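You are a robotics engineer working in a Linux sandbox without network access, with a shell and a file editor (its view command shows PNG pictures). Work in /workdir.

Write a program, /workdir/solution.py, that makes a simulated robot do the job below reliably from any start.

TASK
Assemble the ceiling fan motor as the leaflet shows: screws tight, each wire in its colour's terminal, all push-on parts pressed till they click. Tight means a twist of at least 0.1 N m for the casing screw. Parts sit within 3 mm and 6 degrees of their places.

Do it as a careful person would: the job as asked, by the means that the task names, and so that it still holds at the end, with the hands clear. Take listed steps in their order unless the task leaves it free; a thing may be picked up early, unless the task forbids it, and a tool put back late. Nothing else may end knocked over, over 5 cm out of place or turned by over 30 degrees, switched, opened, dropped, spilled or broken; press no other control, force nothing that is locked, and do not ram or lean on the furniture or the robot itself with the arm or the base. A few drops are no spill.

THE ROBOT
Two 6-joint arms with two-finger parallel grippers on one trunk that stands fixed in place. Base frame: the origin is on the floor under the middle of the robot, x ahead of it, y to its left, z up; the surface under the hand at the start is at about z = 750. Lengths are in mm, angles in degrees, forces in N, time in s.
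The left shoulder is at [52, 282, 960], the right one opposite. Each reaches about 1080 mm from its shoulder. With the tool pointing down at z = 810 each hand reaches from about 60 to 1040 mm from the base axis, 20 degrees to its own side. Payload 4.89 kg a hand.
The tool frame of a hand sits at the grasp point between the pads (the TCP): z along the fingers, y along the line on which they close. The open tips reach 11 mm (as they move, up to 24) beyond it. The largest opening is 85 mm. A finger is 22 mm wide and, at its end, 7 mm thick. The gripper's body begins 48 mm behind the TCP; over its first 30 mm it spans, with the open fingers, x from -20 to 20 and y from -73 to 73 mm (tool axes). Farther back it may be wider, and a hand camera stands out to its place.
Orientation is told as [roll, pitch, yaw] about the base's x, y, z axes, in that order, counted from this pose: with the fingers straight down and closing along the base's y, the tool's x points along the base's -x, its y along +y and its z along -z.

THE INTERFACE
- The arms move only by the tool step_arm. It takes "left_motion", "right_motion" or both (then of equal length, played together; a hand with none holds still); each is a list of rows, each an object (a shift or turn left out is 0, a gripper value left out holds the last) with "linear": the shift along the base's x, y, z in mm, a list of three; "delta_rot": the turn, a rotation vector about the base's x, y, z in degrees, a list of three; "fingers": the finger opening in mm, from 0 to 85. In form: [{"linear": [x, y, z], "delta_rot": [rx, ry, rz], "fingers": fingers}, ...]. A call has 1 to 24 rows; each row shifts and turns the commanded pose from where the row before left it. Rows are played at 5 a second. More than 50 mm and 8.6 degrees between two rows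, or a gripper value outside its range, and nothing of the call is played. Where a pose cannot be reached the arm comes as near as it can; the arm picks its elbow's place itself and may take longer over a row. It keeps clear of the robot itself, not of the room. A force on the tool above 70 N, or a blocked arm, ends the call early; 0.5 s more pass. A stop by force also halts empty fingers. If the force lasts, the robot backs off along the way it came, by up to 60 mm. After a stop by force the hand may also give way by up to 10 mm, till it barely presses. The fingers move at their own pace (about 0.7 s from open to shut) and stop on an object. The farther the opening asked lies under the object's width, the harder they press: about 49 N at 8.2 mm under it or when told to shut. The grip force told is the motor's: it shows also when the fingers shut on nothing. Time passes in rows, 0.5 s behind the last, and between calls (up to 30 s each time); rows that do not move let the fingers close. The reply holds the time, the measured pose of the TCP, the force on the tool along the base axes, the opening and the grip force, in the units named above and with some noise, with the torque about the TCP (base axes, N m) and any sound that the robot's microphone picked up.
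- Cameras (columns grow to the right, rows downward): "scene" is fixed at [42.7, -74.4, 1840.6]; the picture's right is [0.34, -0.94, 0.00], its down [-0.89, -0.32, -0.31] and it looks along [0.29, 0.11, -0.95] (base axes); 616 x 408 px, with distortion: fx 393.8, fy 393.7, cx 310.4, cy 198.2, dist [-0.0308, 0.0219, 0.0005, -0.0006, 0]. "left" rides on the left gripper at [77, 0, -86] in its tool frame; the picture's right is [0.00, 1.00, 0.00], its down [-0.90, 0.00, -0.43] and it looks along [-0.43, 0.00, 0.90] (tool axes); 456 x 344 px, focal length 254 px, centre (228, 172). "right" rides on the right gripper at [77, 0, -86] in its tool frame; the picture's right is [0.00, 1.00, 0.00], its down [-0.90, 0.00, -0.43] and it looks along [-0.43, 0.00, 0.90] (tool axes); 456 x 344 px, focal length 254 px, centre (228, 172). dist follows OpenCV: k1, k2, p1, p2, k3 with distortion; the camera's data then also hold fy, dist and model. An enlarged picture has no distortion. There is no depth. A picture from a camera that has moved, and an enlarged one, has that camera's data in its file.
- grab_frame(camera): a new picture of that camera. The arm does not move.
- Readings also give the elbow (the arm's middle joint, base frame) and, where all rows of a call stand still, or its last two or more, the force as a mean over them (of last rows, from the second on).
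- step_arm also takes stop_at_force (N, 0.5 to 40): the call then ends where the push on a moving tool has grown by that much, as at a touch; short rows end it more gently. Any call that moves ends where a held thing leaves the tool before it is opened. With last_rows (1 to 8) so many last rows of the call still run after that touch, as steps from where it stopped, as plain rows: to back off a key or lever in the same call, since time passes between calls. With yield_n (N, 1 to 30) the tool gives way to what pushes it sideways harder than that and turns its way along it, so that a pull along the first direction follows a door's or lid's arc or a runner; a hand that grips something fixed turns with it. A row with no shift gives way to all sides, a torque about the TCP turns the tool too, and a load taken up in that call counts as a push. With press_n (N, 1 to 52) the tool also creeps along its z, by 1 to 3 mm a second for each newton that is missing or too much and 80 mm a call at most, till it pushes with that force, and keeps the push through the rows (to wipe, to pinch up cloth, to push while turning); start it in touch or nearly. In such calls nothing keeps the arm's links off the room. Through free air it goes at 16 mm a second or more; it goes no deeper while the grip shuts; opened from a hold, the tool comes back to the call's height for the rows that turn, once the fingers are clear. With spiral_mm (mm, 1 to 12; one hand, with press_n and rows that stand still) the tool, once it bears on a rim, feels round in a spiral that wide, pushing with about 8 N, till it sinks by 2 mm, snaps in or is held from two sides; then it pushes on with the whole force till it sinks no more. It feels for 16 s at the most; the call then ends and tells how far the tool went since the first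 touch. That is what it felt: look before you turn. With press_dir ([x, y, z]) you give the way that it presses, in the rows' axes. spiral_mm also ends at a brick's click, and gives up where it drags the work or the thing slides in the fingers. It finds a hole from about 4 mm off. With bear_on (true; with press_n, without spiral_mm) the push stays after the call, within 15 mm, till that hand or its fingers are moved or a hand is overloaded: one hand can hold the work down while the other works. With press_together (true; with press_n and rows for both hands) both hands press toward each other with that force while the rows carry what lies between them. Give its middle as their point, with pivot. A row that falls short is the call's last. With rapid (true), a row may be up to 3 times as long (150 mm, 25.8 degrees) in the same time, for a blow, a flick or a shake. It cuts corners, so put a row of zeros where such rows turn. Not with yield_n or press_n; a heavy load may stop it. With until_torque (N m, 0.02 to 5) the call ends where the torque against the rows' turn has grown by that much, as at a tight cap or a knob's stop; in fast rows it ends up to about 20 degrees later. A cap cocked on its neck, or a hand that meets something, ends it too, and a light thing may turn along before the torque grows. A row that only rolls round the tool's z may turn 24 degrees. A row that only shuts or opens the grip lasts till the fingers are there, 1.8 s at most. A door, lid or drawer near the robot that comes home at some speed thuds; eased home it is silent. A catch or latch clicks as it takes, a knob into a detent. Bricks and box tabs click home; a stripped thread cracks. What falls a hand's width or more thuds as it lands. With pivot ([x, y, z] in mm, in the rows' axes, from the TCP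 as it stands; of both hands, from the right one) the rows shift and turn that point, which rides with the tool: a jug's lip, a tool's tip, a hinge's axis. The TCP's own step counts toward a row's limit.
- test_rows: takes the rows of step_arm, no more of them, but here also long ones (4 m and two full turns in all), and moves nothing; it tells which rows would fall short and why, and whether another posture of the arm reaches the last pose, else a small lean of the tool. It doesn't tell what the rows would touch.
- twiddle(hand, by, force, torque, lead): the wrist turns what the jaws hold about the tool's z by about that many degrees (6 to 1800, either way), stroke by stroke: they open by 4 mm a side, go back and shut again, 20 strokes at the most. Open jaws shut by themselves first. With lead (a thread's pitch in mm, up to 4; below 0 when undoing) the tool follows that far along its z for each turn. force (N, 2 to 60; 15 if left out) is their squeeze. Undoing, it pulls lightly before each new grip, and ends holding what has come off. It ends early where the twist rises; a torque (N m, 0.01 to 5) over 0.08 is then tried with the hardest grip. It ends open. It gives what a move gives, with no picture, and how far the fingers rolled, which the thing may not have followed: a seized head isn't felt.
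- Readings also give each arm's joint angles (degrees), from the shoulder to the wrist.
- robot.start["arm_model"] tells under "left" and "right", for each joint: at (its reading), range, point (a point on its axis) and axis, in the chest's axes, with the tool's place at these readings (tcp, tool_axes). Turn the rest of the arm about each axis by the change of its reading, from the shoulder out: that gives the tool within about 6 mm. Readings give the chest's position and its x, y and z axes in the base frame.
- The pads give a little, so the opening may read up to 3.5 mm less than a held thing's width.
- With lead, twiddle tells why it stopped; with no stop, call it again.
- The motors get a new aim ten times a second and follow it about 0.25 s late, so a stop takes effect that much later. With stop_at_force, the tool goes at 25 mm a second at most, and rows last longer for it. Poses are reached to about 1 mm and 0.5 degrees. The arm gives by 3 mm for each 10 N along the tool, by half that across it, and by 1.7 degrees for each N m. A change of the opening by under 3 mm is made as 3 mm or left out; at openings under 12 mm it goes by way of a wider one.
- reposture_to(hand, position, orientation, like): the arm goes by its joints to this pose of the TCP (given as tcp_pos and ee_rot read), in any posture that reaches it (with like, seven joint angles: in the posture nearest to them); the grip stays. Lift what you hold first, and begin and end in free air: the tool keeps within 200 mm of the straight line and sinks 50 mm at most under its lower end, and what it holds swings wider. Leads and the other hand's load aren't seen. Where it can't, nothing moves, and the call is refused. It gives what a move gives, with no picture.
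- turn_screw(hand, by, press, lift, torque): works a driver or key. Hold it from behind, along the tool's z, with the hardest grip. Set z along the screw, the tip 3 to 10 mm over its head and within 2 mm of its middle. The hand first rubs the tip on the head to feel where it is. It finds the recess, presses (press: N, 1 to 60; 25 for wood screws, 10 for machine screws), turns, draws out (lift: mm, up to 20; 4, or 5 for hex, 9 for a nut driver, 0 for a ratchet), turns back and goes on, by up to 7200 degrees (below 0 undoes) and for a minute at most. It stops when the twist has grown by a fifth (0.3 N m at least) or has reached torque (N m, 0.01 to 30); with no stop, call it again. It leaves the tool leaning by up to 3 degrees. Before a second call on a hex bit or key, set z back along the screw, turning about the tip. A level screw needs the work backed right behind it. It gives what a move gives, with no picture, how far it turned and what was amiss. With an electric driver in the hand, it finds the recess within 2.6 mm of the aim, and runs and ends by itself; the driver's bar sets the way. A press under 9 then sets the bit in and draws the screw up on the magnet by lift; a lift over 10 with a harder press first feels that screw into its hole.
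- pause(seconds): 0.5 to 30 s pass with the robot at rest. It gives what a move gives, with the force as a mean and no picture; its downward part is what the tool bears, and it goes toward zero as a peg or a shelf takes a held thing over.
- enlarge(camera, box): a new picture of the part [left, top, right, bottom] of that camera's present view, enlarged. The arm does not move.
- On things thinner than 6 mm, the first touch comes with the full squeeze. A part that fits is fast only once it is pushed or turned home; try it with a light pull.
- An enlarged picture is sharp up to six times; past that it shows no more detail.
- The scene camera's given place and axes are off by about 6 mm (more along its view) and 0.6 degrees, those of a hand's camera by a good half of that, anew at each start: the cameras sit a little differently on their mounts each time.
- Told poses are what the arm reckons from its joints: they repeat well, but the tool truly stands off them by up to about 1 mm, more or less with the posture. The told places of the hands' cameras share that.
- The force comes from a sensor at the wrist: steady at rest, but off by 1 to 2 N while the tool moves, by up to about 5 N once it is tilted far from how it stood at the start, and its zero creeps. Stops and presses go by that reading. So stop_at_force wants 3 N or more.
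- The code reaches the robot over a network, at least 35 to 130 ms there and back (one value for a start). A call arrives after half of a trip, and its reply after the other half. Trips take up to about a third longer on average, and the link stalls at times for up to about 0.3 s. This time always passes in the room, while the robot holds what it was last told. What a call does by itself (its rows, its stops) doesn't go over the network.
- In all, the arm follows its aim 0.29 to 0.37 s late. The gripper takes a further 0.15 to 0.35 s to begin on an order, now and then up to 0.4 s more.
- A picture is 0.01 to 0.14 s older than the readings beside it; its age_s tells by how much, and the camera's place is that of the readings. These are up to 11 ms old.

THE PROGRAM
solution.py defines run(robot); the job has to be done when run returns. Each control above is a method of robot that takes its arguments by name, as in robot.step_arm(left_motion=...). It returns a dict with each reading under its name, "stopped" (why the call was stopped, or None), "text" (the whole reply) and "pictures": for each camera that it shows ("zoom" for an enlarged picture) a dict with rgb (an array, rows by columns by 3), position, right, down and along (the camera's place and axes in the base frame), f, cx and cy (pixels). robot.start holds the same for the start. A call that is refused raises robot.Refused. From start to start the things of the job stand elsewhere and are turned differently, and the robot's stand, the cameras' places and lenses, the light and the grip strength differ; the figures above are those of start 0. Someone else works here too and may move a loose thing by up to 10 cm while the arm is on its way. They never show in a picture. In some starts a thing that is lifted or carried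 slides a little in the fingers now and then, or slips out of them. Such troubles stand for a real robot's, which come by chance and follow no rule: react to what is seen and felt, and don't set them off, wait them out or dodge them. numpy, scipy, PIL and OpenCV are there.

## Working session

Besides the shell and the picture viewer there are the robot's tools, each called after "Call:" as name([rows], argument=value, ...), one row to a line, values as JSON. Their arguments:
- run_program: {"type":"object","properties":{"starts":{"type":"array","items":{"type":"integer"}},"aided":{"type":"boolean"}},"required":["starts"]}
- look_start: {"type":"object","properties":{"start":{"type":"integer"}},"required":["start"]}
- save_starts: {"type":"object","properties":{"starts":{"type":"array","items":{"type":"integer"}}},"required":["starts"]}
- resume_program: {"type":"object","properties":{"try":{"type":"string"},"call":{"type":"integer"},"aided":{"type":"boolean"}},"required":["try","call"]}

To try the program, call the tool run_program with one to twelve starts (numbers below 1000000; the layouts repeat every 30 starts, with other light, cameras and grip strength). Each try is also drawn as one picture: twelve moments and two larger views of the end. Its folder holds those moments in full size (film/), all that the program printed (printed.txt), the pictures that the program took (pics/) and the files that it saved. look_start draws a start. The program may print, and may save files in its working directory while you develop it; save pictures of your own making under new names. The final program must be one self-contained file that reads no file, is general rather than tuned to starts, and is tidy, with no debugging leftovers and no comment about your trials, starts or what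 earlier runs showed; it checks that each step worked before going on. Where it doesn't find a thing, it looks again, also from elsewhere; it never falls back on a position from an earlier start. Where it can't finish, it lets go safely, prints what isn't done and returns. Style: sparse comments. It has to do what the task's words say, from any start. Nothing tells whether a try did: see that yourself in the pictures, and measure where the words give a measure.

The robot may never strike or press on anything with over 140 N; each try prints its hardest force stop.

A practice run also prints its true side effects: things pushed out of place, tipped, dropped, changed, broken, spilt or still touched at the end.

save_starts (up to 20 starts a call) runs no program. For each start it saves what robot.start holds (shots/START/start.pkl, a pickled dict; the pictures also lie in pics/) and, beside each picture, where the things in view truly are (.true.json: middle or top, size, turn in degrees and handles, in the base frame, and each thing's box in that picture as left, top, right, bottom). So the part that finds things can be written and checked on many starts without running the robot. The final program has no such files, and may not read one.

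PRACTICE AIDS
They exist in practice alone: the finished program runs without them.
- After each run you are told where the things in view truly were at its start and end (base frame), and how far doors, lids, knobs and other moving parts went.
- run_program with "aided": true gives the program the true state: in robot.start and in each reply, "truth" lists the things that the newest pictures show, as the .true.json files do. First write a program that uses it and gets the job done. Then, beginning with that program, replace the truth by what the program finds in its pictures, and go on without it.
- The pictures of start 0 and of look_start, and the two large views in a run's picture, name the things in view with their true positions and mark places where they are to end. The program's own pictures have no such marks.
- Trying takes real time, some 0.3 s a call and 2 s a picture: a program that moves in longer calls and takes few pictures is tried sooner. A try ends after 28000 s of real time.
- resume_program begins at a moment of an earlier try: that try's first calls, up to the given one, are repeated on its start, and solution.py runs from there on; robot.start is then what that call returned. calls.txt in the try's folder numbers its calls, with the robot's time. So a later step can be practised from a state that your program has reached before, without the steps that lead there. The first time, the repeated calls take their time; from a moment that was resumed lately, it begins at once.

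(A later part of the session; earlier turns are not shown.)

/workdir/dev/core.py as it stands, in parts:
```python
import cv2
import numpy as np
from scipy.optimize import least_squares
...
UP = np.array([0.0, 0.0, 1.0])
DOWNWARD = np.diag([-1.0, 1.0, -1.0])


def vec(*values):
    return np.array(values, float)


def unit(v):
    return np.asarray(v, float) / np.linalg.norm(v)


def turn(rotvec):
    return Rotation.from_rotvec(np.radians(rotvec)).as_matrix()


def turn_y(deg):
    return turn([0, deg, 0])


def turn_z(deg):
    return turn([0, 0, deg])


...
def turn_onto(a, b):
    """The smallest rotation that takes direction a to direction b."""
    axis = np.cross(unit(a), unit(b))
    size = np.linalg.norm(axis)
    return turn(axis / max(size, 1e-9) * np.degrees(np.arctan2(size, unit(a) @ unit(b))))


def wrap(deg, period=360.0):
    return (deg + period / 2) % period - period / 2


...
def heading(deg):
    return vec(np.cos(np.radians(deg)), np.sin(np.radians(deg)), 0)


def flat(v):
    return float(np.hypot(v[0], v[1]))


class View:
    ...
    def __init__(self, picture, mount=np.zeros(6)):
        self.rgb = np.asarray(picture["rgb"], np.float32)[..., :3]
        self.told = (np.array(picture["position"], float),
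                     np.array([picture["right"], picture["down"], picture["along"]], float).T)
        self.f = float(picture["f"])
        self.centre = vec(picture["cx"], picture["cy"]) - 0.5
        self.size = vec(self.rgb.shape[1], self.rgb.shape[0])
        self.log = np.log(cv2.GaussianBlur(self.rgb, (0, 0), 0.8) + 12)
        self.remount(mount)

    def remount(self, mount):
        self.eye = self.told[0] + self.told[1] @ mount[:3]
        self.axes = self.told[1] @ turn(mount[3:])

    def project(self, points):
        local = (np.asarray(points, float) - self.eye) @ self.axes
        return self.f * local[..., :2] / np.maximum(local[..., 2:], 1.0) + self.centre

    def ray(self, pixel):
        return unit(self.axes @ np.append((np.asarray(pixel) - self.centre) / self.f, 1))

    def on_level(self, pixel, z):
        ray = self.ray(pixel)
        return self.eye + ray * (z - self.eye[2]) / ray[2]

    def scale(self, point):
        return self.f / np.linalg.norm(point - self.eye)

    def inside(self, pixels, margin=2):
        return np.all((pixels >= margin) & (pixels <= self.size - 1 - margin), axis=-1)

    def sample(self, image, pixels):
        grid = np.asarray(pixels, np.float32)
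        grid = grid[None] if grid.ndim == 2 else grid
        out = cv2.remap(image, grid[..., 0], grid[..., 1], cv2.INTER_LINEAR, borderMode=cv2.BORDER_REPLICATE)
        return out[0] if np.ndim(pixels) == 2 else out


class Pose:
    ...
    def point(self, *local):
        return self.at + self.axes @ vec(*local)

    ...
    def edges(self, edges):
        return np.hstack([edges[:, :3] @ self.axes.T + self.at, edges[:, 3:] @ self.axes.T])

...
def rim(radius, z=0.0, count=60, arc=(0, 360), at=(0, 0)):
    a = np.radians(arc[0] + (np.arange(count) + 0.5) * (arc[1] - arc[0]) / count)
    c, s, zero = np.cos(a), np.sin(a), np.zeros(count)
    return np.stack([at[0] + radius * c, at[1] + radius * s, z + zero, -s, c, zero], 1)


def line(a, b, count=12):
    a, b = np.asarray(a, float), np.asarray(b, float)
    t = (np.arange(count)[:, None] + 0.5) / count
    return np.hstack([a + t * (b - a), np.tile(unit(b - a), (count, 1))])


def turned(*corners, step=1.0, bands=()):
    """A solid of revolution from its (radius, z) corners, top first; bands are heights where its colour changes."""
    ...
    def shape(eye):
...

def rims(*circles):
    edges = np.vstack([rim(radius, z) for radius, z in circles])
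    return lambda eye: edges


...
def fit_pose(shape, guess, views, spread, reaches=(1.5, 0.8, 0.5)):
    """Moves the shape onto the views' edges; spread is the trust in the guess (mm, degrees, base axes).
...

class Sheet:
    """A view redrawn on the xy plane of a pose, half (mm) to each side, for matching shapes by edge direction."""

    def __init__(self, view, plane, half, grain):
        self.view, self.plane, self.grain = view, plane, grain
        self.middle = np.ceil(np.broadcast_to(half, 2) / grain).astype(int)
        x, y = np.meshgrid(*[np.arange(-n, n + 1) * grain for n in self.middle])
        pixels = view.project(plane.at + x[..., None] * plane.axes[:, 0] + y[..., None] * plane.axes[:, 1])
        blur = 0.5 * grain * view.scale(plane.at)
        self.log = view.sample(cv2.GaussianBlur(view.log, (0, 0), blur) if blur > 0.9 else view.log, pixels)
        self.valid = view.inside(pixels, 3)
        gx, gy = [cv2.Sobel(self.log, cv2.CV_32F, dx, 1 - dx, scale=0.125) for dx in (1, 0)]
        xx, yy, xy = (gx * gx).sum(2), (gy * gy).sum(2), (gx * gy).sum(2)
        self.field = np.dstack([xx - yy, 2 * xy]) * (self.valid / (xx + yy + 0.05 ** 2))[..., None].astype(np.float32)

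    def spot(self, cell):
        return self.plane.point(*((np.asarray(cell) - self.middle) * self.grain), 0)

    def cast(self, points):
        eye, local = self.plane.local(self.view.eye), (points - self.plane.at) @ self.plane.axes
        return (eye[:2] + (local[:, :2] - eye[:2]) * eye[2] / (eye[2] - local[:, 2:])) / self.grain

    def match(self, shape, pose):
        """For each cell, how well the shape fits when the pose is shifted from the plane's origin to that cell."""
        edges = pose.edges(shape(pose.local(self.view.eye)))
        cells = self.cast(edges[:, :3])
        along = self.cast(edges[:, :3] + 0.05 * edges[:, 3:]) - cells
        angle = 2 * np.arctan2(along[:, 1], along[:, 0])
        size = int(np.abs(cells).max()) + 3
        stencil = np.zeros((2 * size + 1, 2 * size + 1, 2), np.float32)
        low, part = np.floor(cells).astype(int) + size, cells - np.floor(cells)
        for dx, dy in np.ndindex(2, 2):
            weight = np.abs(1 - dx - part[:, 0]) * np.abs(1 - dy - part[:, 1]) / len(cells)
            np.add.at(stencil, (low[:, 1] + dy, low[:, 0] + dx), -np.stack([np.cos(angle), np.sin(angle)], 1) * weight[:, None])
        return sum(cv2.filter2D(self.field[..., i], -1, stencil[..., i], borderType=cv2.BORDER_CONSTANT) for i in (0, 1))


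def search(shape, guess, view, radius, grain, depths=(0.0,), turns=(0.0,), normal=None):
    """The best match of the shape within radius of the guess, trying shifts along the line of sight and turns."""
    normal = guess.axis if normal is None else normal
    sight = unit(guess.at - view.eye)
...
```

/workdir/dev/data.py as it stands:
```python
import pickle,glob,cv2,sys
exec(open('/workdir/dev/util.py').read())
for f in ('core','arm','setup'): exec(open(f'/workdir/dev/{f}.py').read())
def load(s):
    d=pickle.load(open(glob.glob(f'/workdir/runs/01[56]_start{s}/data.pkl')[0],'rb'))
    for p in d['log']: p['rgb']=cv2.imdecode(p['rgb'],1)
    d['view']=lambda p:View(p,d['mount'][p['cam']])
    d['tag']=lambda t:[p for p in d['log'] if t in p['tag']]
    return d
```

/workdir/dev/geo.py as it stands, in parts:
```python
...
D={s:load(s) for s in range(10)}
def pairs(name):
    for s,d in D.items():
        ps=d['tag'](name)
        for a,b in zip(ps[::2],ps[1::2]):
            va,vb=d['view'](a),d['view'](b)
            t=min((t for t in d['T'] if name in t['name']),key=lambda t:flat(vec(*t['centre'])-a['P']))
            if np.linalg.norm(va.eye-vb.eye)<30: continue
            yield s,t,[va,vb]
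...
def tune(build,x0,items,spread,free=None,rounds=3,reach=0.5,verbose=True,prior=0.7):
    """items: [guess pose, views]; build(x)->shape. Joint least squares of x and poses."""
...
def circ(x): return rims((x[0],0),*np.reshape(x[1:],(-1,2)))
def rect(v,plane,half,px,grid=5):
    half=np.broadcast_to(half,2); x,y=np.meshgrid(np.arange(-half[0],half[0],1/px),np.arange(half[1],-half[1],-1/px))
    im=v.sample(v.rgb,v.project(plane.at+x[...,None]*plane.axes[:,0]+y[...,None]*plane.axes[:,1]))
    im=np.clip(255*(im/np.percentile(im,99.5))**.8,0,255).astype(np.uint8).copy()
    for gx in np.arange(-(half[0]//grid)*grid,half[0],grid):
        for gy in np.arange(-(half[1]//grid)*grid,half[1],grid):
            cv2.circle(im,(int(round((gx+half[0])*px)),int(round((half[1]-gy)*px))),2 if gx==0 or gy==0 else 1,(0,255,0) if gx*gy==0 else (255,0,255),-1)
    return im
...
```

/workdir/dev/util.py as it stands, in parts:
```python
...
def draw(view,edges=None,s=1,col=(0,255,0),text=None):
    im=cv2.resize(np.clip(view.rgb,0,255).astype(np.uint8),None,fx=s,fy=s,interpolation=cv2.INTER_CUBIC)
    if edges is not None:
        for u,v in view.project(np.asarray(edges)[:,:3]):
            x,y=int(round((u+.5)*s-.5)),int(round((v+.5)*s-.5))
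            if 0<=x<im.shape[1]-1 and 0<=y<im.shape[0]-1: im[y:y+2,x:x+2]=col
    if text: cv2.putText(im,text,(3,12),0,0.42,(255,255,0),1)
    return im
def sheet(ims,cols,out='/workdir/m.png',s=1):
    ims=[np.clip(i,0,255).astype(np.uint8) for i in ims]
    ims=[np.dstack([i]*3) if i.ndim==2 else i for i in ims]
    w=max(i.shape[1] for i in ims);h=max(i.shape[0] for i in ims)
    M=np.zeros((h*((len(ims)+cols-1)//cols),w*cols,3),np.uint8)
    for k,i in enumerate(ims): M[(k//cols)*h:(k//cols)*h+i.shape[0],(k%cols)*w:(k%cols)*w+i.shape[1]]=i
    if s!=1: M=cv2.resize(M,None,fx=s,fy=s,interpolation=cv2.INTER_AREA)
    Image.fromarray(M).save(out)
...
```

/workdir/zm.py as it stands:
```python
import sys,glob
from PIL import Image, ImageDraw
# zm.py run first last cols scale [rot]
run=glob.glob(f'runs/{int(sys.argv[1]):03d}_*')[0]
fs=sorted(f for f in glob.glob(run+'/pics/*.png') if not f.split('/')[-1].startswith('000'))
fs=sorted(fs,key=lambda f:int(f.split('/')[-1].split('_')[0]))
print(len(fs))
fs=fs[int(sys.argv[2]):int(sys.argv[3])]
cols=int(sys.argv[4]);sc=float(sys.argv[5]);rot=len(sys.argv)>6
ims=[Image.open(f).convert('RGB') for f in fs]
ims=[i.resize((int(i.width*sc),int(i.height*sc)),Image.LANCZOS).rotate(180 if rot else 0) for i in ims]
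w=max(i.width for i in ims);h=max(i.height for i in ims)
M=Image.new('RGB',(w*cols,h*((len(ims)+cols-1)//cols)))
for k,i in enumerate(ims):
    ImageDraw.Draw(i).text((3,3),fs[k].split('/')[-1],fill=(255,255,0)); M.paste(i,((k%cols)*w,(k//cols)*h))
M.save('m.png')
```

View /workdir/m.png

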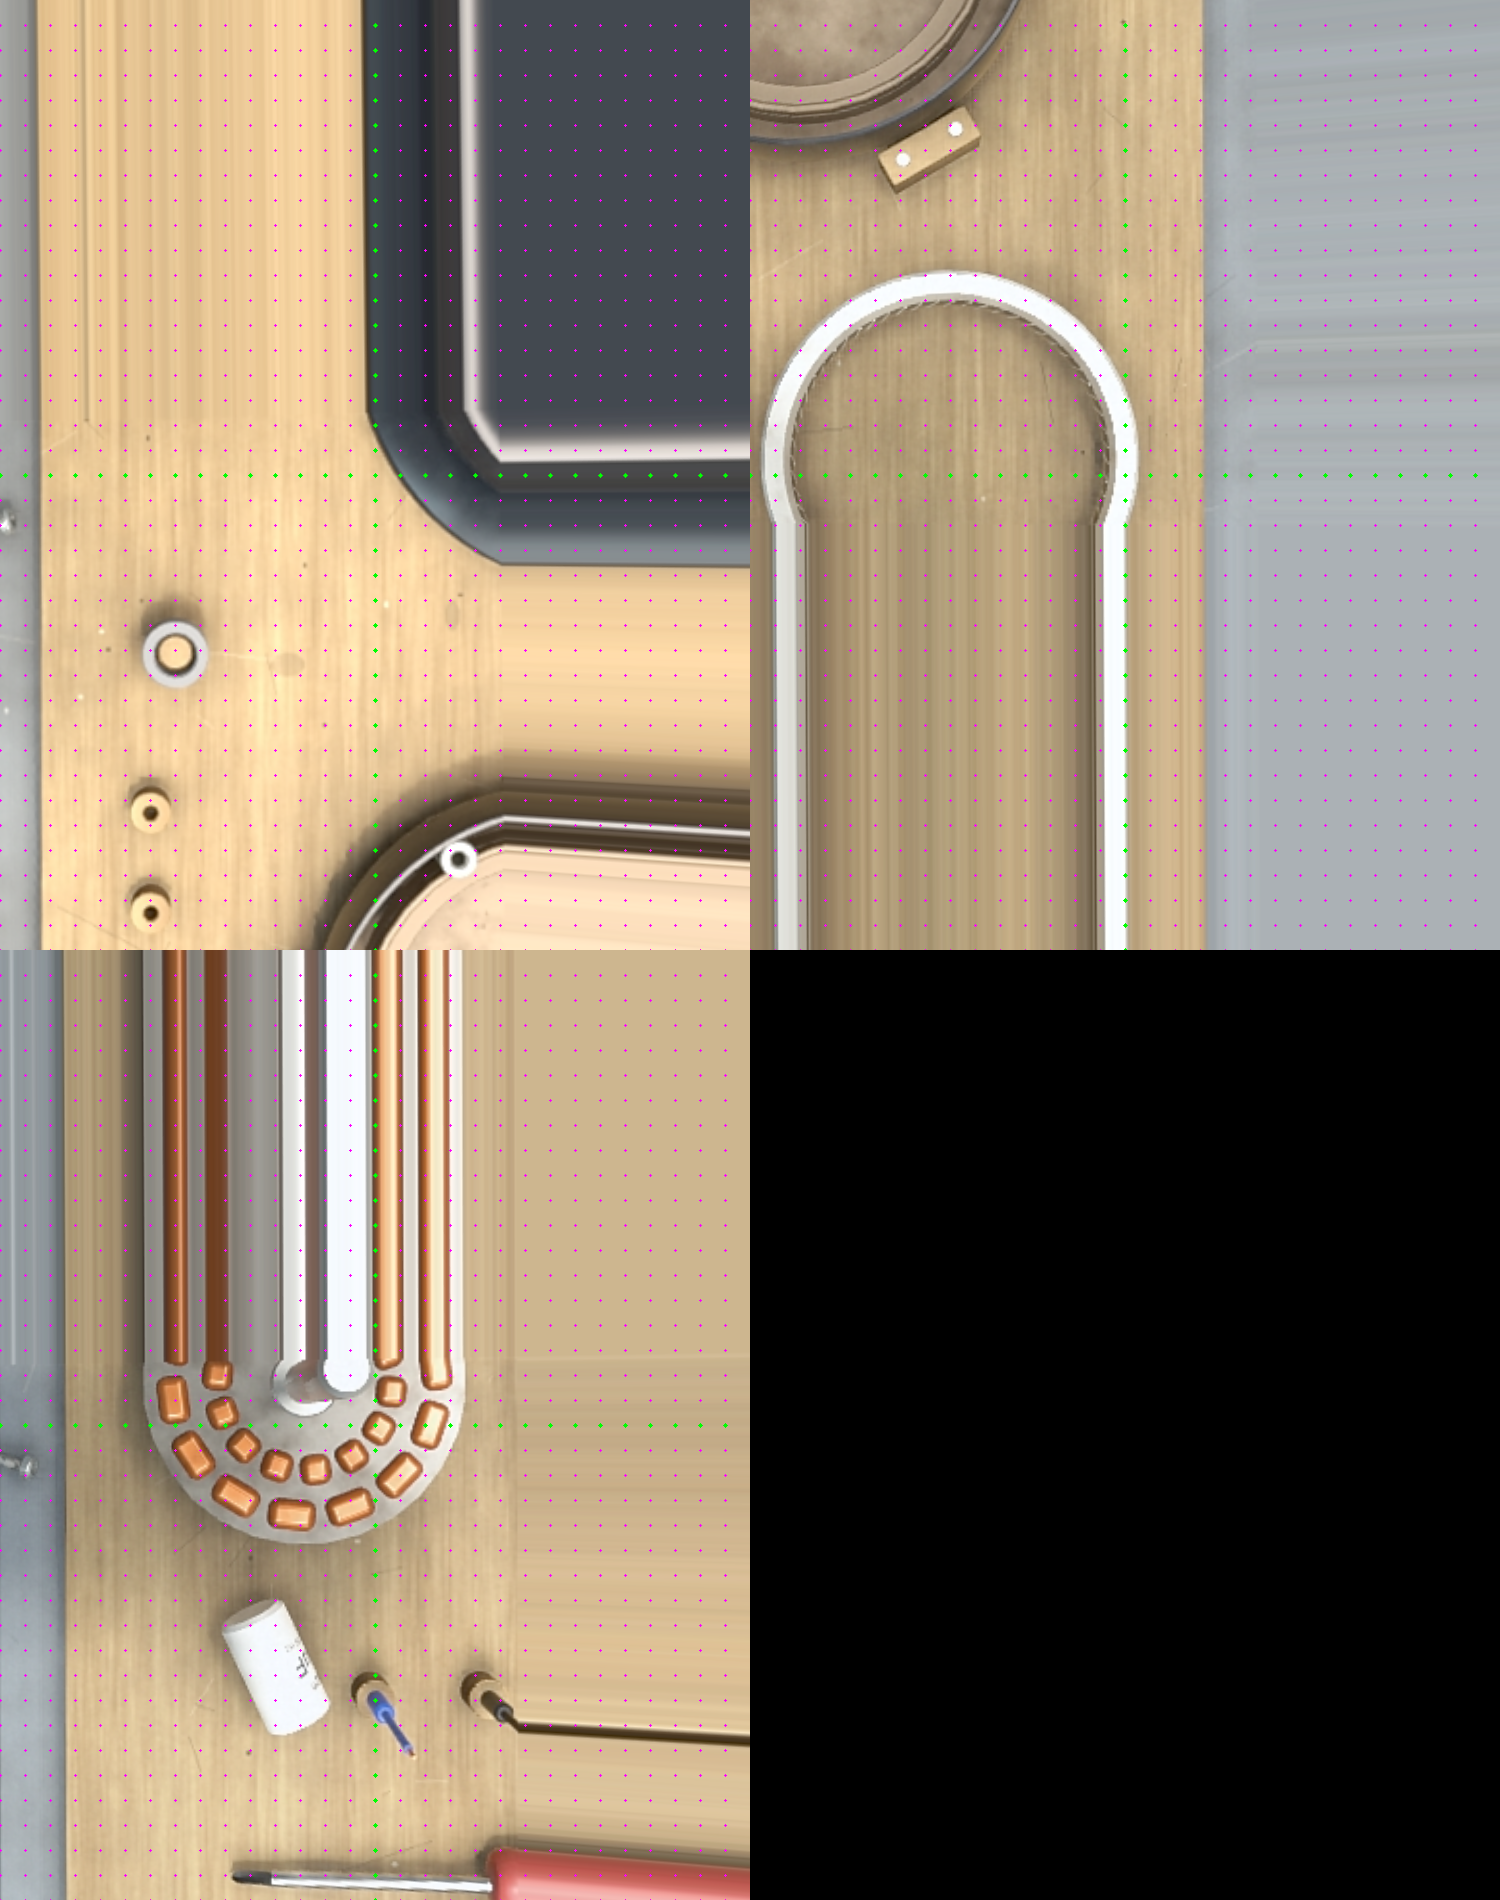

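```bash
cd /workdir
cat > dev/t4.py <<'E'
exec(open('/workdir/dev/geo.py').read())
sh=circ([18.13, 21.82, -0.64, 101.24, -39.15, 9.04, -6.83, 56.88, -13.24]); ims=[]
for s,t,v in list(pairs('upper'))[:4]:
    p,_=fit_pose(sh,Pose([*t['centre'][:2],805.5]),v,(2,2,2,.05,.05,.05))
    for k in range(3):
        a=t['yaw']+90+120*k
        ims.append(rect(v[0],Pose(p.at+89*heading(a)-39.15*UP,turn_z(a)),(15,12),11))
sheet(ims,4)
st=pickle.load(open('shots/0/start.pkl','rb'))
m=st['arm_model']['left']; print(m)
E
python3 dev/t4.py; python3 zm.py 2>/dev/null; ls runs/009_start0/pics | tail -30 | tr '\n' ' '
```

```text
{'at': [3.34, 11.41, 0.01, 98.44, 109.87, 89.98, 3.34], 'range': [[-170.0, 170.0], [-95.0, 112.0], [0.0, 0.0], [2.0, 164.0], [-66.0, 273.0], [-170.0, 170.0], [-175.0, 175.0]], 'point': [[60.0, 420.0, 0.0], [51.9, 282.2, 0.0], [51.9, 282.2, 0.0], [143.5, 408.1, 416.6], [511.6, 386.6, 283.5], [504.2, 259.8, 283.5], [604.1, 253.9, 183.5]], 'axis': [[0.0, 0.0, -1.0], [0.0583, 0.9983, 0.0], [0.0, 0.0, 0.0], [0.0583, 0.9983, 0.0], [-0.0583, -0.9983, 0.0], [0.9983, -0.0583, 0.0004], [-0.0003, 0.0003, 1.0]], 'slides': [False, False, False, False, False, False, False], 'tcp': [604.1, 253.9, 41.5], 'tool_axes': [[-1.0, 0.0001, -0.0003], [0.0001, 1.0, -0.0003], [0.0003, -0.0003, -1.0]]}
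091_scene.json 091_scene.png 094_scene.json 094_scene.png 098_zoom.json 098_zoom.png 107_scene.json 107_scene.png 108_left.json 108_left.png 113_scene.json 113_scene.png 120_scene.json 120_scene.png 124_zoom.json 124_zoom.png 127_zoom.json 127_zoom.png 131_zoom.json 131_zoom.png 134_zoom.json 134_zoom.png 144_zoom.json 144_zoom.png 146_scene.json 146_scene.png 163_scene.json 163_scene.png 167_zoom.json 167_zoom.png 
```

View /workdir/m.png

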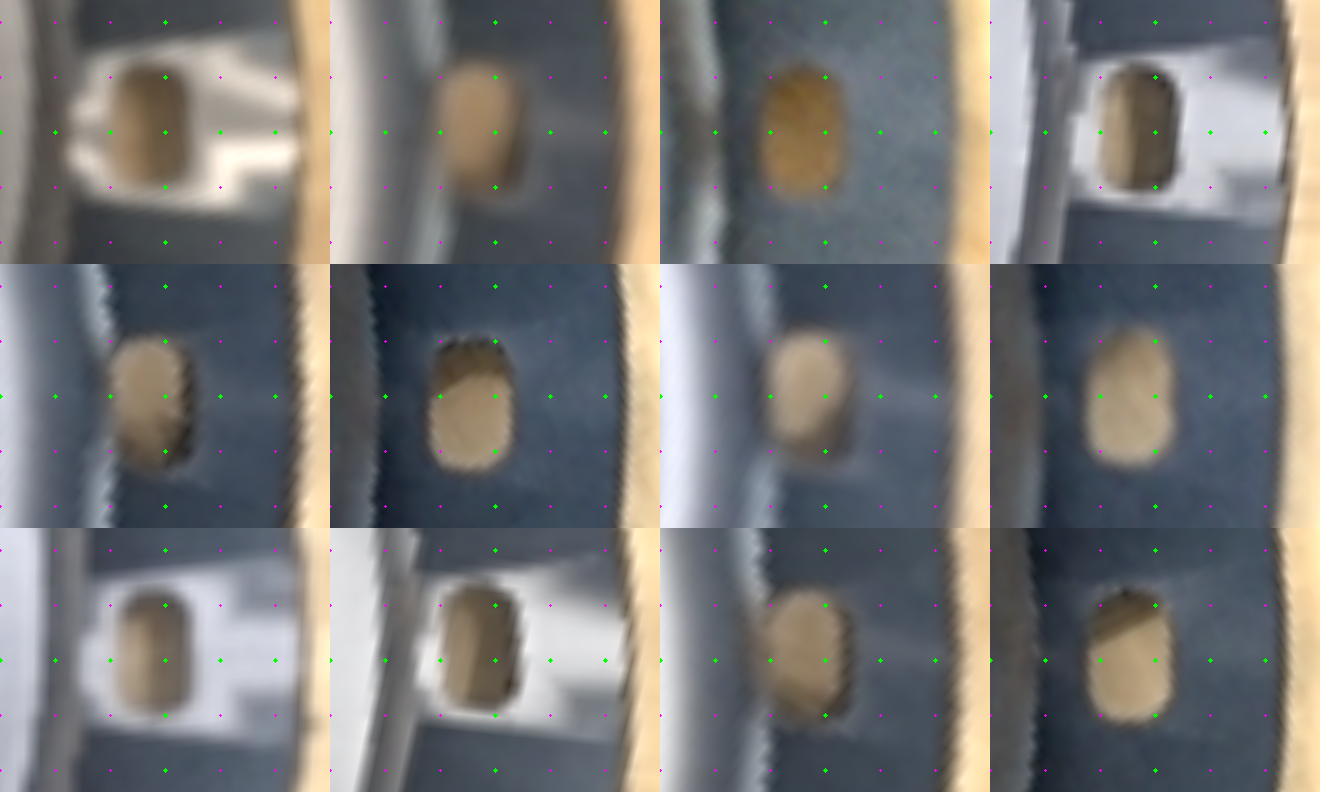

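```bash
cd /workdir && cat > dev/t4.py <<'E'
exec(open('/workdir/dev/geo.py').read())
def thrice(e): return np.vstack([Pose([0,0,0],turn_z(a)).edges(e) for a in (0,120,240)])
def slots(x): return thrice(np.vstack([rim(x[0],x[1],12,(0,180),(x[2],x[3])),rim(x[0],x[1],12,(180,360),(x[2],-x[3]))]))
base=circ([18.13, 21.82, -0.64, 101.24, -39.15, 9.04, -6.83, 56.88, -13.24])(0)
b=lambda x:(lambda eye,e=np.vstack([base,slots(x)]):e)
x0=[3.8,-39.5,87.3,2.3]
items=[(Pose([*t['centre'][:2],805.5],turn_z(t['yaw']+90)),v) for s,t,v in pairs('upper')]
x,poses=tune(b,x0,items,(2,2,2,.05,.05,1),reach=.8); print([round(wrap(p.yaw-g.yaw),1) for p,(g,_) in zip(poses,items)])
for p,(g,v) in zip(poses,items):
    q,sc=search(lambda e:slots(x),Pose(p.at),v[0],1.5,.7,turns=np.arange(0,120,1.)); print(round(wrap(q.yaw-p.yaw,120),1),round(sc,2),end='; ')
print()
def low(x):
    e=np.vstack([rim(18.99,0),rim(17.12,0),rim(x[0],x[1]),rim(x[2],x[3]),rim(x[4],x[5]),thrice(np.vstack([rim(x[6],x[7],20,at=(x[8],0)),rim(x[9],x[7],12,at=(x[8],0))]))]); return lambda eye:e
items=[]
for s,d in D.items():
    for cam in ('left','right'):
        vs=[d['view'](p) for p in d['log'] if p['cam']==cam and p['tag'] in('lower','survey')]
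        items.append((Pose(d['seats'][cam]),[v for v in vs if v.inside(v.project(d['seats'][cam]),-20)]))
x,poses=tune(low,[95.6,20.3,75.2,4.4,61.8,1,7,19.8,88.5,3],items,(.3,.3,.3,.05,.05,1),reach=.9,rounds=4); print([round(p.yaw,1) for p in poses])
sheet([draw(items[k][1][0],poses[k].edges(low(x)(0)),2) for k in (2,)]+[rect(items[2][1][0],Pose(poses[2].at+88*heading(a)+20*UP,turn_z(a)),(15,12),11) for a in (0,120,240)],2)
E
python3 dev/t4.py
```

```text
  x [3.7, -39.18, 87.06, 2.53] 
  pose-truth [-0.19  0.13 -0.06  0.86] sd [0.31 0.34 0.68 0.04] min share 0.78
[-0.1, -0.4, -0.1, 0.2, 0.3, 0.2, -0.3, 0.1, 0.0, 0.2]
0.1 0.63; 0.4 0.65; 0.1 0.67; -0.2 0.61; -0.3 0.53; 0.8 0.59; 0.3 0.62; -0.1 0.62; -0.0 0.72; -0.2 0.62; 
  x [95.65, 20.0, 75.16, 3.94, 61.88, 0.04, 7.0, 20.23, 87.16, 2.64] 
  pose-truth [-0.01  0.   -1.21  0.54] sd [0.2  0.17 0.54 0.07] min share 0.41
[-0.0, -0.0, -0.0, 0.1, 0.0, -0.1, 0.2, 0.0, 0.0, -0.0, 0.1, 0.1, -0.0, -0.0, -0.1, 0.1, 0.1, 0.2, 0.1, 0.1]
```

View /workdir/m.png

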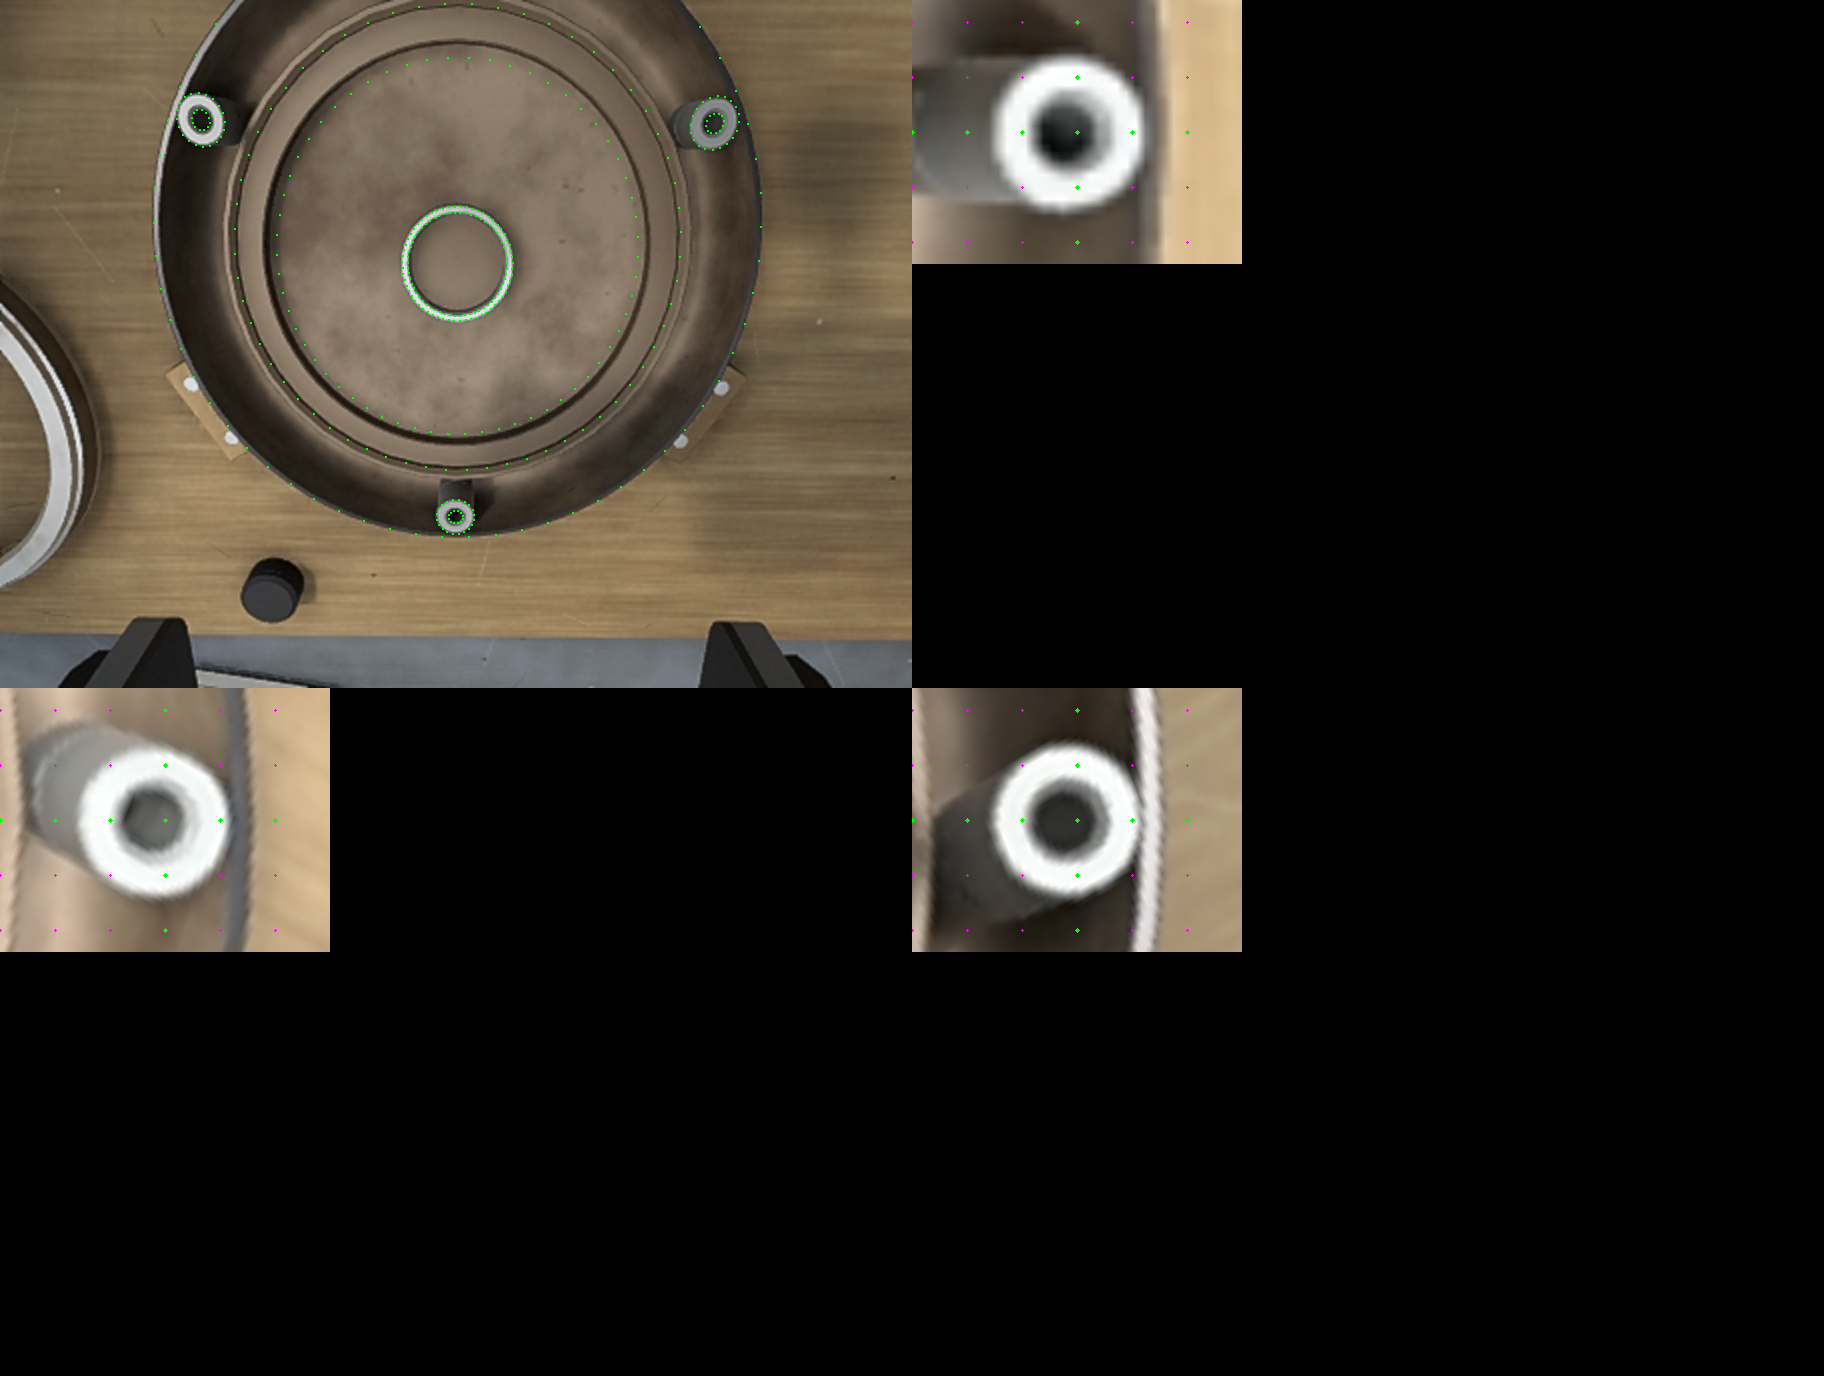

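```bash
cd /workdir && python3 - <<'E'
s=open('dev/core.py').read()
a=s.index('class Sheet:')
s=s[:a]+'''class Sheet:
    """A view redrawn on the xy plane of a pose, half (mm) to each side, for matching shapes by edge direction."""

    def __init__(self, view, plane, half, grain, colour=None):
        self.view, self.plane, self.grain = view, plane, grain
        self.middle = int(np.ceil(half / grain))
        x, y = np.meshgrid(*[np.arange(-self.middle, self.middle + 1) * grain] * 2)
        pixels = view.project(plane.at + x[..., None] * plane.axes[:, 0] + y[..., None] * plane.axes[:, 1])
        log = view.sample(view.blurred(0.5 * grain * view.scale(plane.at)), pixels)
        valid = view.inside(pixels, 3)
        gx, gy = [cv2.Sobel(log, cv2.CV_32F, dx, 1 - dx, scale=0.125) for dx in (1, 0)]
        xx, yy, xy = (gx * gx).sum(2), (gy * gy).sum(2), (gx * gy).sum(2)
        self.field = [(wave * valid / (xx + yy + 0.04 ** 2)).astype(np.float32) for wave in (xx - yy, 2 * xy)]
        self.coloured = view.sample(view.mask(colour), pixels) * valid if colour else None
        self.distance = np.hypot(x, y)

    def spot(self, row, column):
        return self.plane.point((column - self.middle) * self.grain, (row - self.middle) * self.grain, 0)

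    def cast(self, points):
        eye, local = self.plane.local(self.view.eye), (points - self.plane.at) @ self.plane.axes
        return (eye[:2] + (local[:, :2] - eye[:2]) * eye[2] / (eye[2] - local[:, 2:])) / self.grain

    @staticmethod
    def gather(image, cells, weights):
        size = int(np.abs(cells).max()) + 2
        stencil = np.zeros((2 * size + 1, 2 * size + 1), np.float32)
        low, part = np.floor(cells).astype(int) + size, cells - np.floor(cells)
        for dx, dy in ((0, 0), (0, 1), (1, 0), (1, 1)):
            share = np.abs(1 - dx - part[:, 0]) * np.abs(1 - dy - part[:, 1]) / len(cells)
            np.add.at(stencil, (low[:, 1] + dy, low[:, 0] + dx), share * weights)
        return cv2.filter2D(image, -1, stencil, borderType=cv2.BORDER_CONSTANT)

    def match(self, model, pose):
        """For each cell, how well the model fits when the pose is shifted from the plane's origin to that cell."""
        edges = pose.edges(model.shape(pose.local(self.view.eye)))
        cells = self.cast(edges[:, :3])
        along = self.cast(edges[:, :3] + 0.05 * edges[:, 3:]) - cells
        angle = 2 * np.arctan2(along[:, 1], along[:, 0])
        score = self.gather(self.field[0], cells, -np.cos(angle)) + self.gather(self.field[1], cells, -np.sin(angle))
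        if self.coloured is not None:
            cover = self.gather(self.coloured, self.cast(pose.edges(model.flesh)[:, :3]), 1.0)
            score *= np.clip(0.2 + 1.3 * cover, 0, 1)
        return score


def search(model, guess, view, radius, grain, depths=(0.0,), turns=(0.0,), normal=UP):
    """The best match of the model within radius of the guess, trying shifts along the line of sight and turns."""
    sight = unit(guess.at - view.eye)
    best = (guess, -1.0)
    for depth in depths:
        plane = Pose(guess.at + depth * sight, turn_onto(UP, normal))
        sheet = Sheet(view, plane, radius + 1.2 * model.extent, grain, model.colour)
        for angle in turns:
            axes = turn(angle * normal) @ guess.axes
            score = np.where(sheet.distance <= radius, sheet.match(model, Pose(plane.at, axes)), -1)
            if score.max() > best[1]:
                best = (Pose(sheet.spot(*np.unravel_index(score.argmax(), score.shape)), axes), float(score.max()))
    return best
'''
s=s.replace('''        self.remount(mount)

    def remount(self, mount):
        self.eye = self.told[0] + self.told[1] @ mount[:3]
        self.axes = self.told[1] @ turn(mount[3:])
''','''        self.eye = self.told[0] + self.told[1] @ mount[:3]
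        self.axes = self.told[1] @ turn(mount[3:])
        self.cache = {}

    def blurred(self, sigma):
        sigma = round(2 * sigma) / 2
        if sigma not in self.cache:
            self.cache[sigma] = cv2.GaussianBlur(self.log, (0, 0), sigma) if sigma > 0.9 else self.log
        return self.cache[sigma]

    def mask(self, colour):
        if colour not in self.cache:
            red, green, blue = np.moveaxis(self.log, 2, 0)
            tones = np.dstack([red - green, blue - green, green - np.percentile(green, 65)])
            low, high = np.array(COLOURS[colour]).T
            self.cache[colour] = np.all((tones > low) & (tones < high), axis=2).astype(np.float32)
        return self.cache[colour]
''')
s=s.replace('''DOWNWARD = np.diag([-1.0, 1.0, -1.0])
''','''DOWNWARD = np.diag([-1.0, 1.0, -1.0])

# Bounds on the logarithms of red over green, blue over green, and brightness against the picture's.
COLOURS = {
    "red": ((0.35, 9), (-0.35, 9), (-9, 9)),
    "blue": ((-9, 0), (0.24, 9), (-9, 9)),
    "brass": ((-0.2, 0.4), (-9, -0.12), (-9, 9)),
    "copper": ((0.3, 9), (-9, -0.25), (-9, 9)),
    "grey": ((-0.15, 0.13), (-0.18, 0.2), (-1.0, 9)),
    "black": ((-0.25, 0.25), (-0.3, 0.25), (-9, -0.4)),
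}
''')
s=s.replace('import cv2\n','from dataclasses import dataclass\nfrom typing import Callable\n\nimport cv2\n',1)
s=s.replace('''def rims(*circles):
    edges = np.vstack([rim(radius, z) for radius, z in circles])
    return lambda eye: edges
''','''def fixed(*pieces):
    edges = np.vstack(pieces)
    return lambda eye: edges


def rims(*circles):
    return fixed(*[rim(radius, z) for radius, z in circles])


def joined(*shapes):
    return lambda eye: np.vstack([shape(eye) for shape in shapes])


def thrice(*pieces):
    return fixed(*[Pose(np.zeros(3), turn_z(angle)).edges(np.vstack(pieces)) for angle in (0, 120, 240)])
''')
open('dev/core.py','w').write(s)
E
cat > dev/parts.py <<'E'


@dataclass(eq=False)
class Part:
    """A thing's looks and measures in its own axes: z up as it is fitted, from -foot to top."""

    name: str
    shape: Callable
    radius: float
    top: float = 0.0
    foot: float = 0.0
    colour: str = None
    flesh: np.ndarray = None  # points that show the colour
    period: float = 0.0  # the turn after which it looks the same; 0 if it is round
    rests: tuple = ()  # the ways it may lie: tilt, and height of its origin
    width: float = 0.0  # between the pads
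    depth: float = 0.0  # of the finger tips below its top

    @property
    def extent(self):
        return max(self.radius, self.top, self.foot)

    def turns(self, tilt, grain):
        lever = self.radius if self.period else max(self.top, self.foot, self.radius) * np.sin(np.radians(tilt))
        period = self.period if self.period and not tilt else 360
        return np.linspace(0, period, max(1, int(np.radians(period) * lever / (2.6 * grain))), endpoint=False)


BOLT_CIRCLE = 87.0
CUP_AT = vec(0, 34, 0)
TERMINAL_AT = {"red": vec(-16, -30, 0), "blue": vec(0, -30, 0), "black": vec(16, -30, 0)}
SLOTS = thrice(rim(3.7, 0, 12, (0, 180), (BOLT_CIRCLE, 2.5)), rim(3.7, 0, 12, (180, 360), (BOLT_CIRCLE, -2.5)))
SHAFT = turned((6.35, 97.8), (7.95, 95.8), (7.95, 3.3), (12.25, 3.3), (12.25, 0), step=2)

SEAT = Part("bearing seat", rims((19.0, 0), (17.1, 0)), 19)
LOWER_CASING = Part(
    "lower casing", joined(rims((95.65, 19), (75.2, 3), (64.6, -1)), SEAT.shape,
                           thrice(rim(7, 19, 20, at=(BOLT_CIRCLE, 0)), rim(2.65, 19, 12, at=(BOLT_CIRCLE, 0)))),
    96, top=19, foot=11, period=120)
RED_BEARING = Part("red bearing", rims((15.55, 0), (13.47, 0), (8.68, 0), (6.6, 0), (5.9, -0.75)), 16, foot=10,
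                   colour="red", flesh=rim(11, 0, 12), width=32, depth=5)
BLUE_BEARING = Part("blue bearing", rims((17.05, 0), (15, 0), (11.07, 0), (9, 0), (8.3, -0.8)), 17.5, foot=11,
                    colour="blue", flesh=rim(13, 0, 12), width=35, depth=5)
ROTOR = Part("rotor", rims((72.15, 0), (64.6, 0), (74.35, -4), (62.4, -3.5)), 74.4, foot=20.5,
             colour="grey", flesh=rim(68.5, 0, 24), width=12.4, depth=16)
STATOR = Part("stator", joined(rims((61.1, 0), (55.9, 1), (44.2, 1)), SHAFT), 61, top=97.8, foot=23.2,
              colour="copper", flesh=rim(50, 1, 40), rests=((10.5, 21),), width=16, depth=45)
SPACER = Part("spacer", joined(turned((11.4, 8.5), (11.4, -8.5)), lambda eye: rim(9.03, np.sign(eye[2]) * 8.5)), 11.4,
              top=8.5, foot=8.5, colour="brass", flesh=rim(10.2, 7, 12), rests=((90, 11.4),), width=22.8, depth=8)
UPPER_CASING = Part(
    "upper casing", joined(rims((101.25, 0), (56.9, 25.9), (21.82, 38.5), (18.13, 39.15), (9.04, 32.3)), SLOTS),
    101.3, top=39.2, foot=4.3, colour="black", flesh=rim(45, 28, 24), period=120, width=43.5, depth=8)
SCREW = Part("screw", turned((3.6, 10.3), (5.46, 8.5), (5.46, 5.3), (2.85, 5.3), (2.85, -9.3), (2, -10.4), step=0.6),
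             5.5, top=10.3, foot=10.4, colour="grey", flesh=line([0, 0, -8], [0, 0, 9], 8), rests=((79, 4), (35, 10)),
             width=11, depth=5)
COLLAR = Part("stop collar", rims((13, -0.6), (8.95, 0), (8.27, -1.2)), 13, foot=10,
              colour="grey", flesh=rim(11, 0, 12), width=25.5, depth=8)
HOLDER = Part(
    "terminal holder", fixed(rim(11.8, 0, 40), rim(8.07, 0, 30), *[rim(r, -0.2, 50, at=CUP_AT) for r in (16.55, 15.1)],
                             *[rim(r, 0, int(4 * r), at=at) for at in TERMINAL_AT.values() for r in (6.63, 3.23)]),
    51, foot=18, colour="blue", flesh=rim(4.5, 0, 8, at=TERMINAL_AT["blue"]), period=360, width=23.5, depth=13)
CAPACITOR = Part("capacitor", turned((13.55, 23), (13.55, -21.1), (11.45, -23), step=1.5), 13.6, top=23, foot=23,
                 colour="grey", flesh=line([0, 0, -20], [0, 0, 20], 8), rests=((90, 13.5),), width=27, depth=17)
WIRES = {
    colour: Part(f"{colour} wire", turned((1.4, 38.7), (1.4, 0), (2.83, 0), (3.6, -0.6), (3.6, -18), step=0.8), 3.6,
                 top=38.7, foot=28, colour=colour, flesh=line([0, 0, -14], [0, 0, 6], 8), rests=((90, 3.6),),
                 width=7.3, depth=49)
    for colour in TERMINAL_AT}
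CAP = Part("rubber cap", turned((10, 0), (11.95, -2.2), (12, -17)), 12, foot=17,
           colour="black", flesh=rim(6, -2, 12), rests=((90, 12),), width=24, depth=10)
DRIVER = Part(
    "screwdriver", turned((6, 102), (12.2, 98.5), (15.6, 92), (15.8, 89), (15.8, 44), (14, 34), (12.2, 24.5), (12.6, 10),
                          (12.1, 3), (7, 0), (2.6, 0), (2.6, -86.5), (2.6, -98), (0.8, -102), step=2, bands=(89, 24.5, -86.5)),
    16, top=102, foot=102, colour="red", flesh=line([0, 0, 4], [0, 0, 20], 6), rests=((85.5, 11),), width=31.5, depth=48)

PARTS = [RED_BEARING, ROTOR, STATOR, SPACER, UPPER_CASING, BLUE_BEARING, SCREW, COLLAR, HOLDER, CAPACITOR,
         *WIRES.values(), CAP, DRIVER]


def postures(part):
    return ((0, part.foot), *part.rests)


def spot(part, views, level):
    """Places in far views that look like the part, the likeliest first."""
    grain = max(0.9, part.extent / 30)
    found = []
    for view in views:
        coloured = view.mask(part.colour)
        for tilt, height in postures(part):
            rise = (part.top + part.foot) * np.cos(np.radians(tilt)) if part.radius < 50 else 20
            radius = np.clip(900 * grain / max(rise, 1), 20, 70)
            stride = 1.35 * radius * view.f / (view.eye[2] - level)
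            for pixel in np.stack(np.meshgrid(*[np.linspace(0, n, 2 * int(n / stride + 1) + 1)[1::2]
                                                for n in view.size]), -1).reshape(-1, 2):
                guess = Pose(view.on_level(pixel, level + height), turn_y(tilt))
                margin = (radius + part.extent) * view.scale(guess.at)
                (left, top), (right, bottom) = np.maximum(pixel - margin, 0).astype(int), (pixel + margin).astype(int)
                if coloured[top:bottom, left:right].sum() > 20:
                    found.append(search(part, guess, view, radius, grain, turns=part.turns(tilt, grain)))
    places = []
    for pose, score in sorted(found, key=lambda entry: -entry[1]):
        if score > 0.15 and all(flat(pose.at - other.at) > 0.7 * part.extent + 8 for other, _ in places):
            places.append((pose, score))
    return places


def identify(part, view, near, levels, radius):
    """The part's pose in a close view, whichever way it lies and on whichever level."""
    grain = 0.35 + part.extent / 70
    sight = unit(near - view.eye)
    best = (None, -1.0)
    for tilt, height in postures(part):
        turns = part.turns(tilt, 1.3 * grain)
        depths = (np.asarray(levels) + height - near[2]) / sight[2]
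        pose, score = search(part, Pose(near, turn_y(tilt)), view, radius, grain, depths, turns)
        fine = np.linspace(-0.5, 0.5, 7) * (turns[1] if len(turns) > 1 else 0)
        if part.period == 120:
            fine = np.arange(0, 120, 1.5)
        pose, score = search(part, pose, view, 4 * grain, grain, (-4, 0, 4), np.unique(fine))
        best = max(best, (pose, score), key=lambda entry: entry[1])
    return best
E
sed -i "s/for f in ('core','arm','setup')/for f in ('core','parts')/" dev/data.py
cat > dev/t5.py <<'E'
exec(open('/workdir/dev/geo.py').read())
import time
NAME={'red bearing':'red-sealed','blue bearing':'blue-sealed','upper casing':'upper','screw':'casing screw','rubber cap':'shaft cap'}
def key(p): return NAME.get(p.name,p.name)
if __name__=='__main__':
  for part in PARTS:
    if len(sys.argv)>1 and not any(a in part.name for a in sys.argv[1:]): continue
    t0=time.time(); out=[]
    for s,d in D.items():
        views=[d['view'](p) for p in d['tag']('survey')]
        tr=[vec(*t['centre']) for t in d['T'] if key(part) in t['name']]
        if part is DRIVER: tr=[d['seats']['left']+[-35,-405,0]]
        pl=[(p,sc) for p,sc in spot(part,views,762) if p.at[0]>d['seats']['left'][0]-250]
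        good=[(i,sc) for i,(p,sc) in enumerate(pl) if any(flat(p.at-q)<15 for q in tr)]
        bad=[(sc,(p.at-d['seats']['left'])[:2].round()) for i,(p,sc) in enumerate(pl) if not any(flat(p.at-q)<15 for q in tr)]
        out.append(f"{s}:"+','.join(f'#{i} {sc:.2f}' for i,sc in good)+(f' /{bad[0][0]:.2f}{bad[0][1]}' if bad else ''))
    print(part.name,f'{(time.time()-t0)/10:.1f}s',' | '.join(out),flush=True)
E
(python3 dev/t5.py bearing rotor stator spacer upper collar holder cap > /tmp/a.txt 2>&1 &  python3 dev/t5.py screw wire > /tmp/b.txt 2>&1; wait); cat /tmp/a.txt /tmp/b.txt
```

```text
Still running in the background as job /tmp/bash_jobs.1000/7512038f6658 (pid 2681).
```

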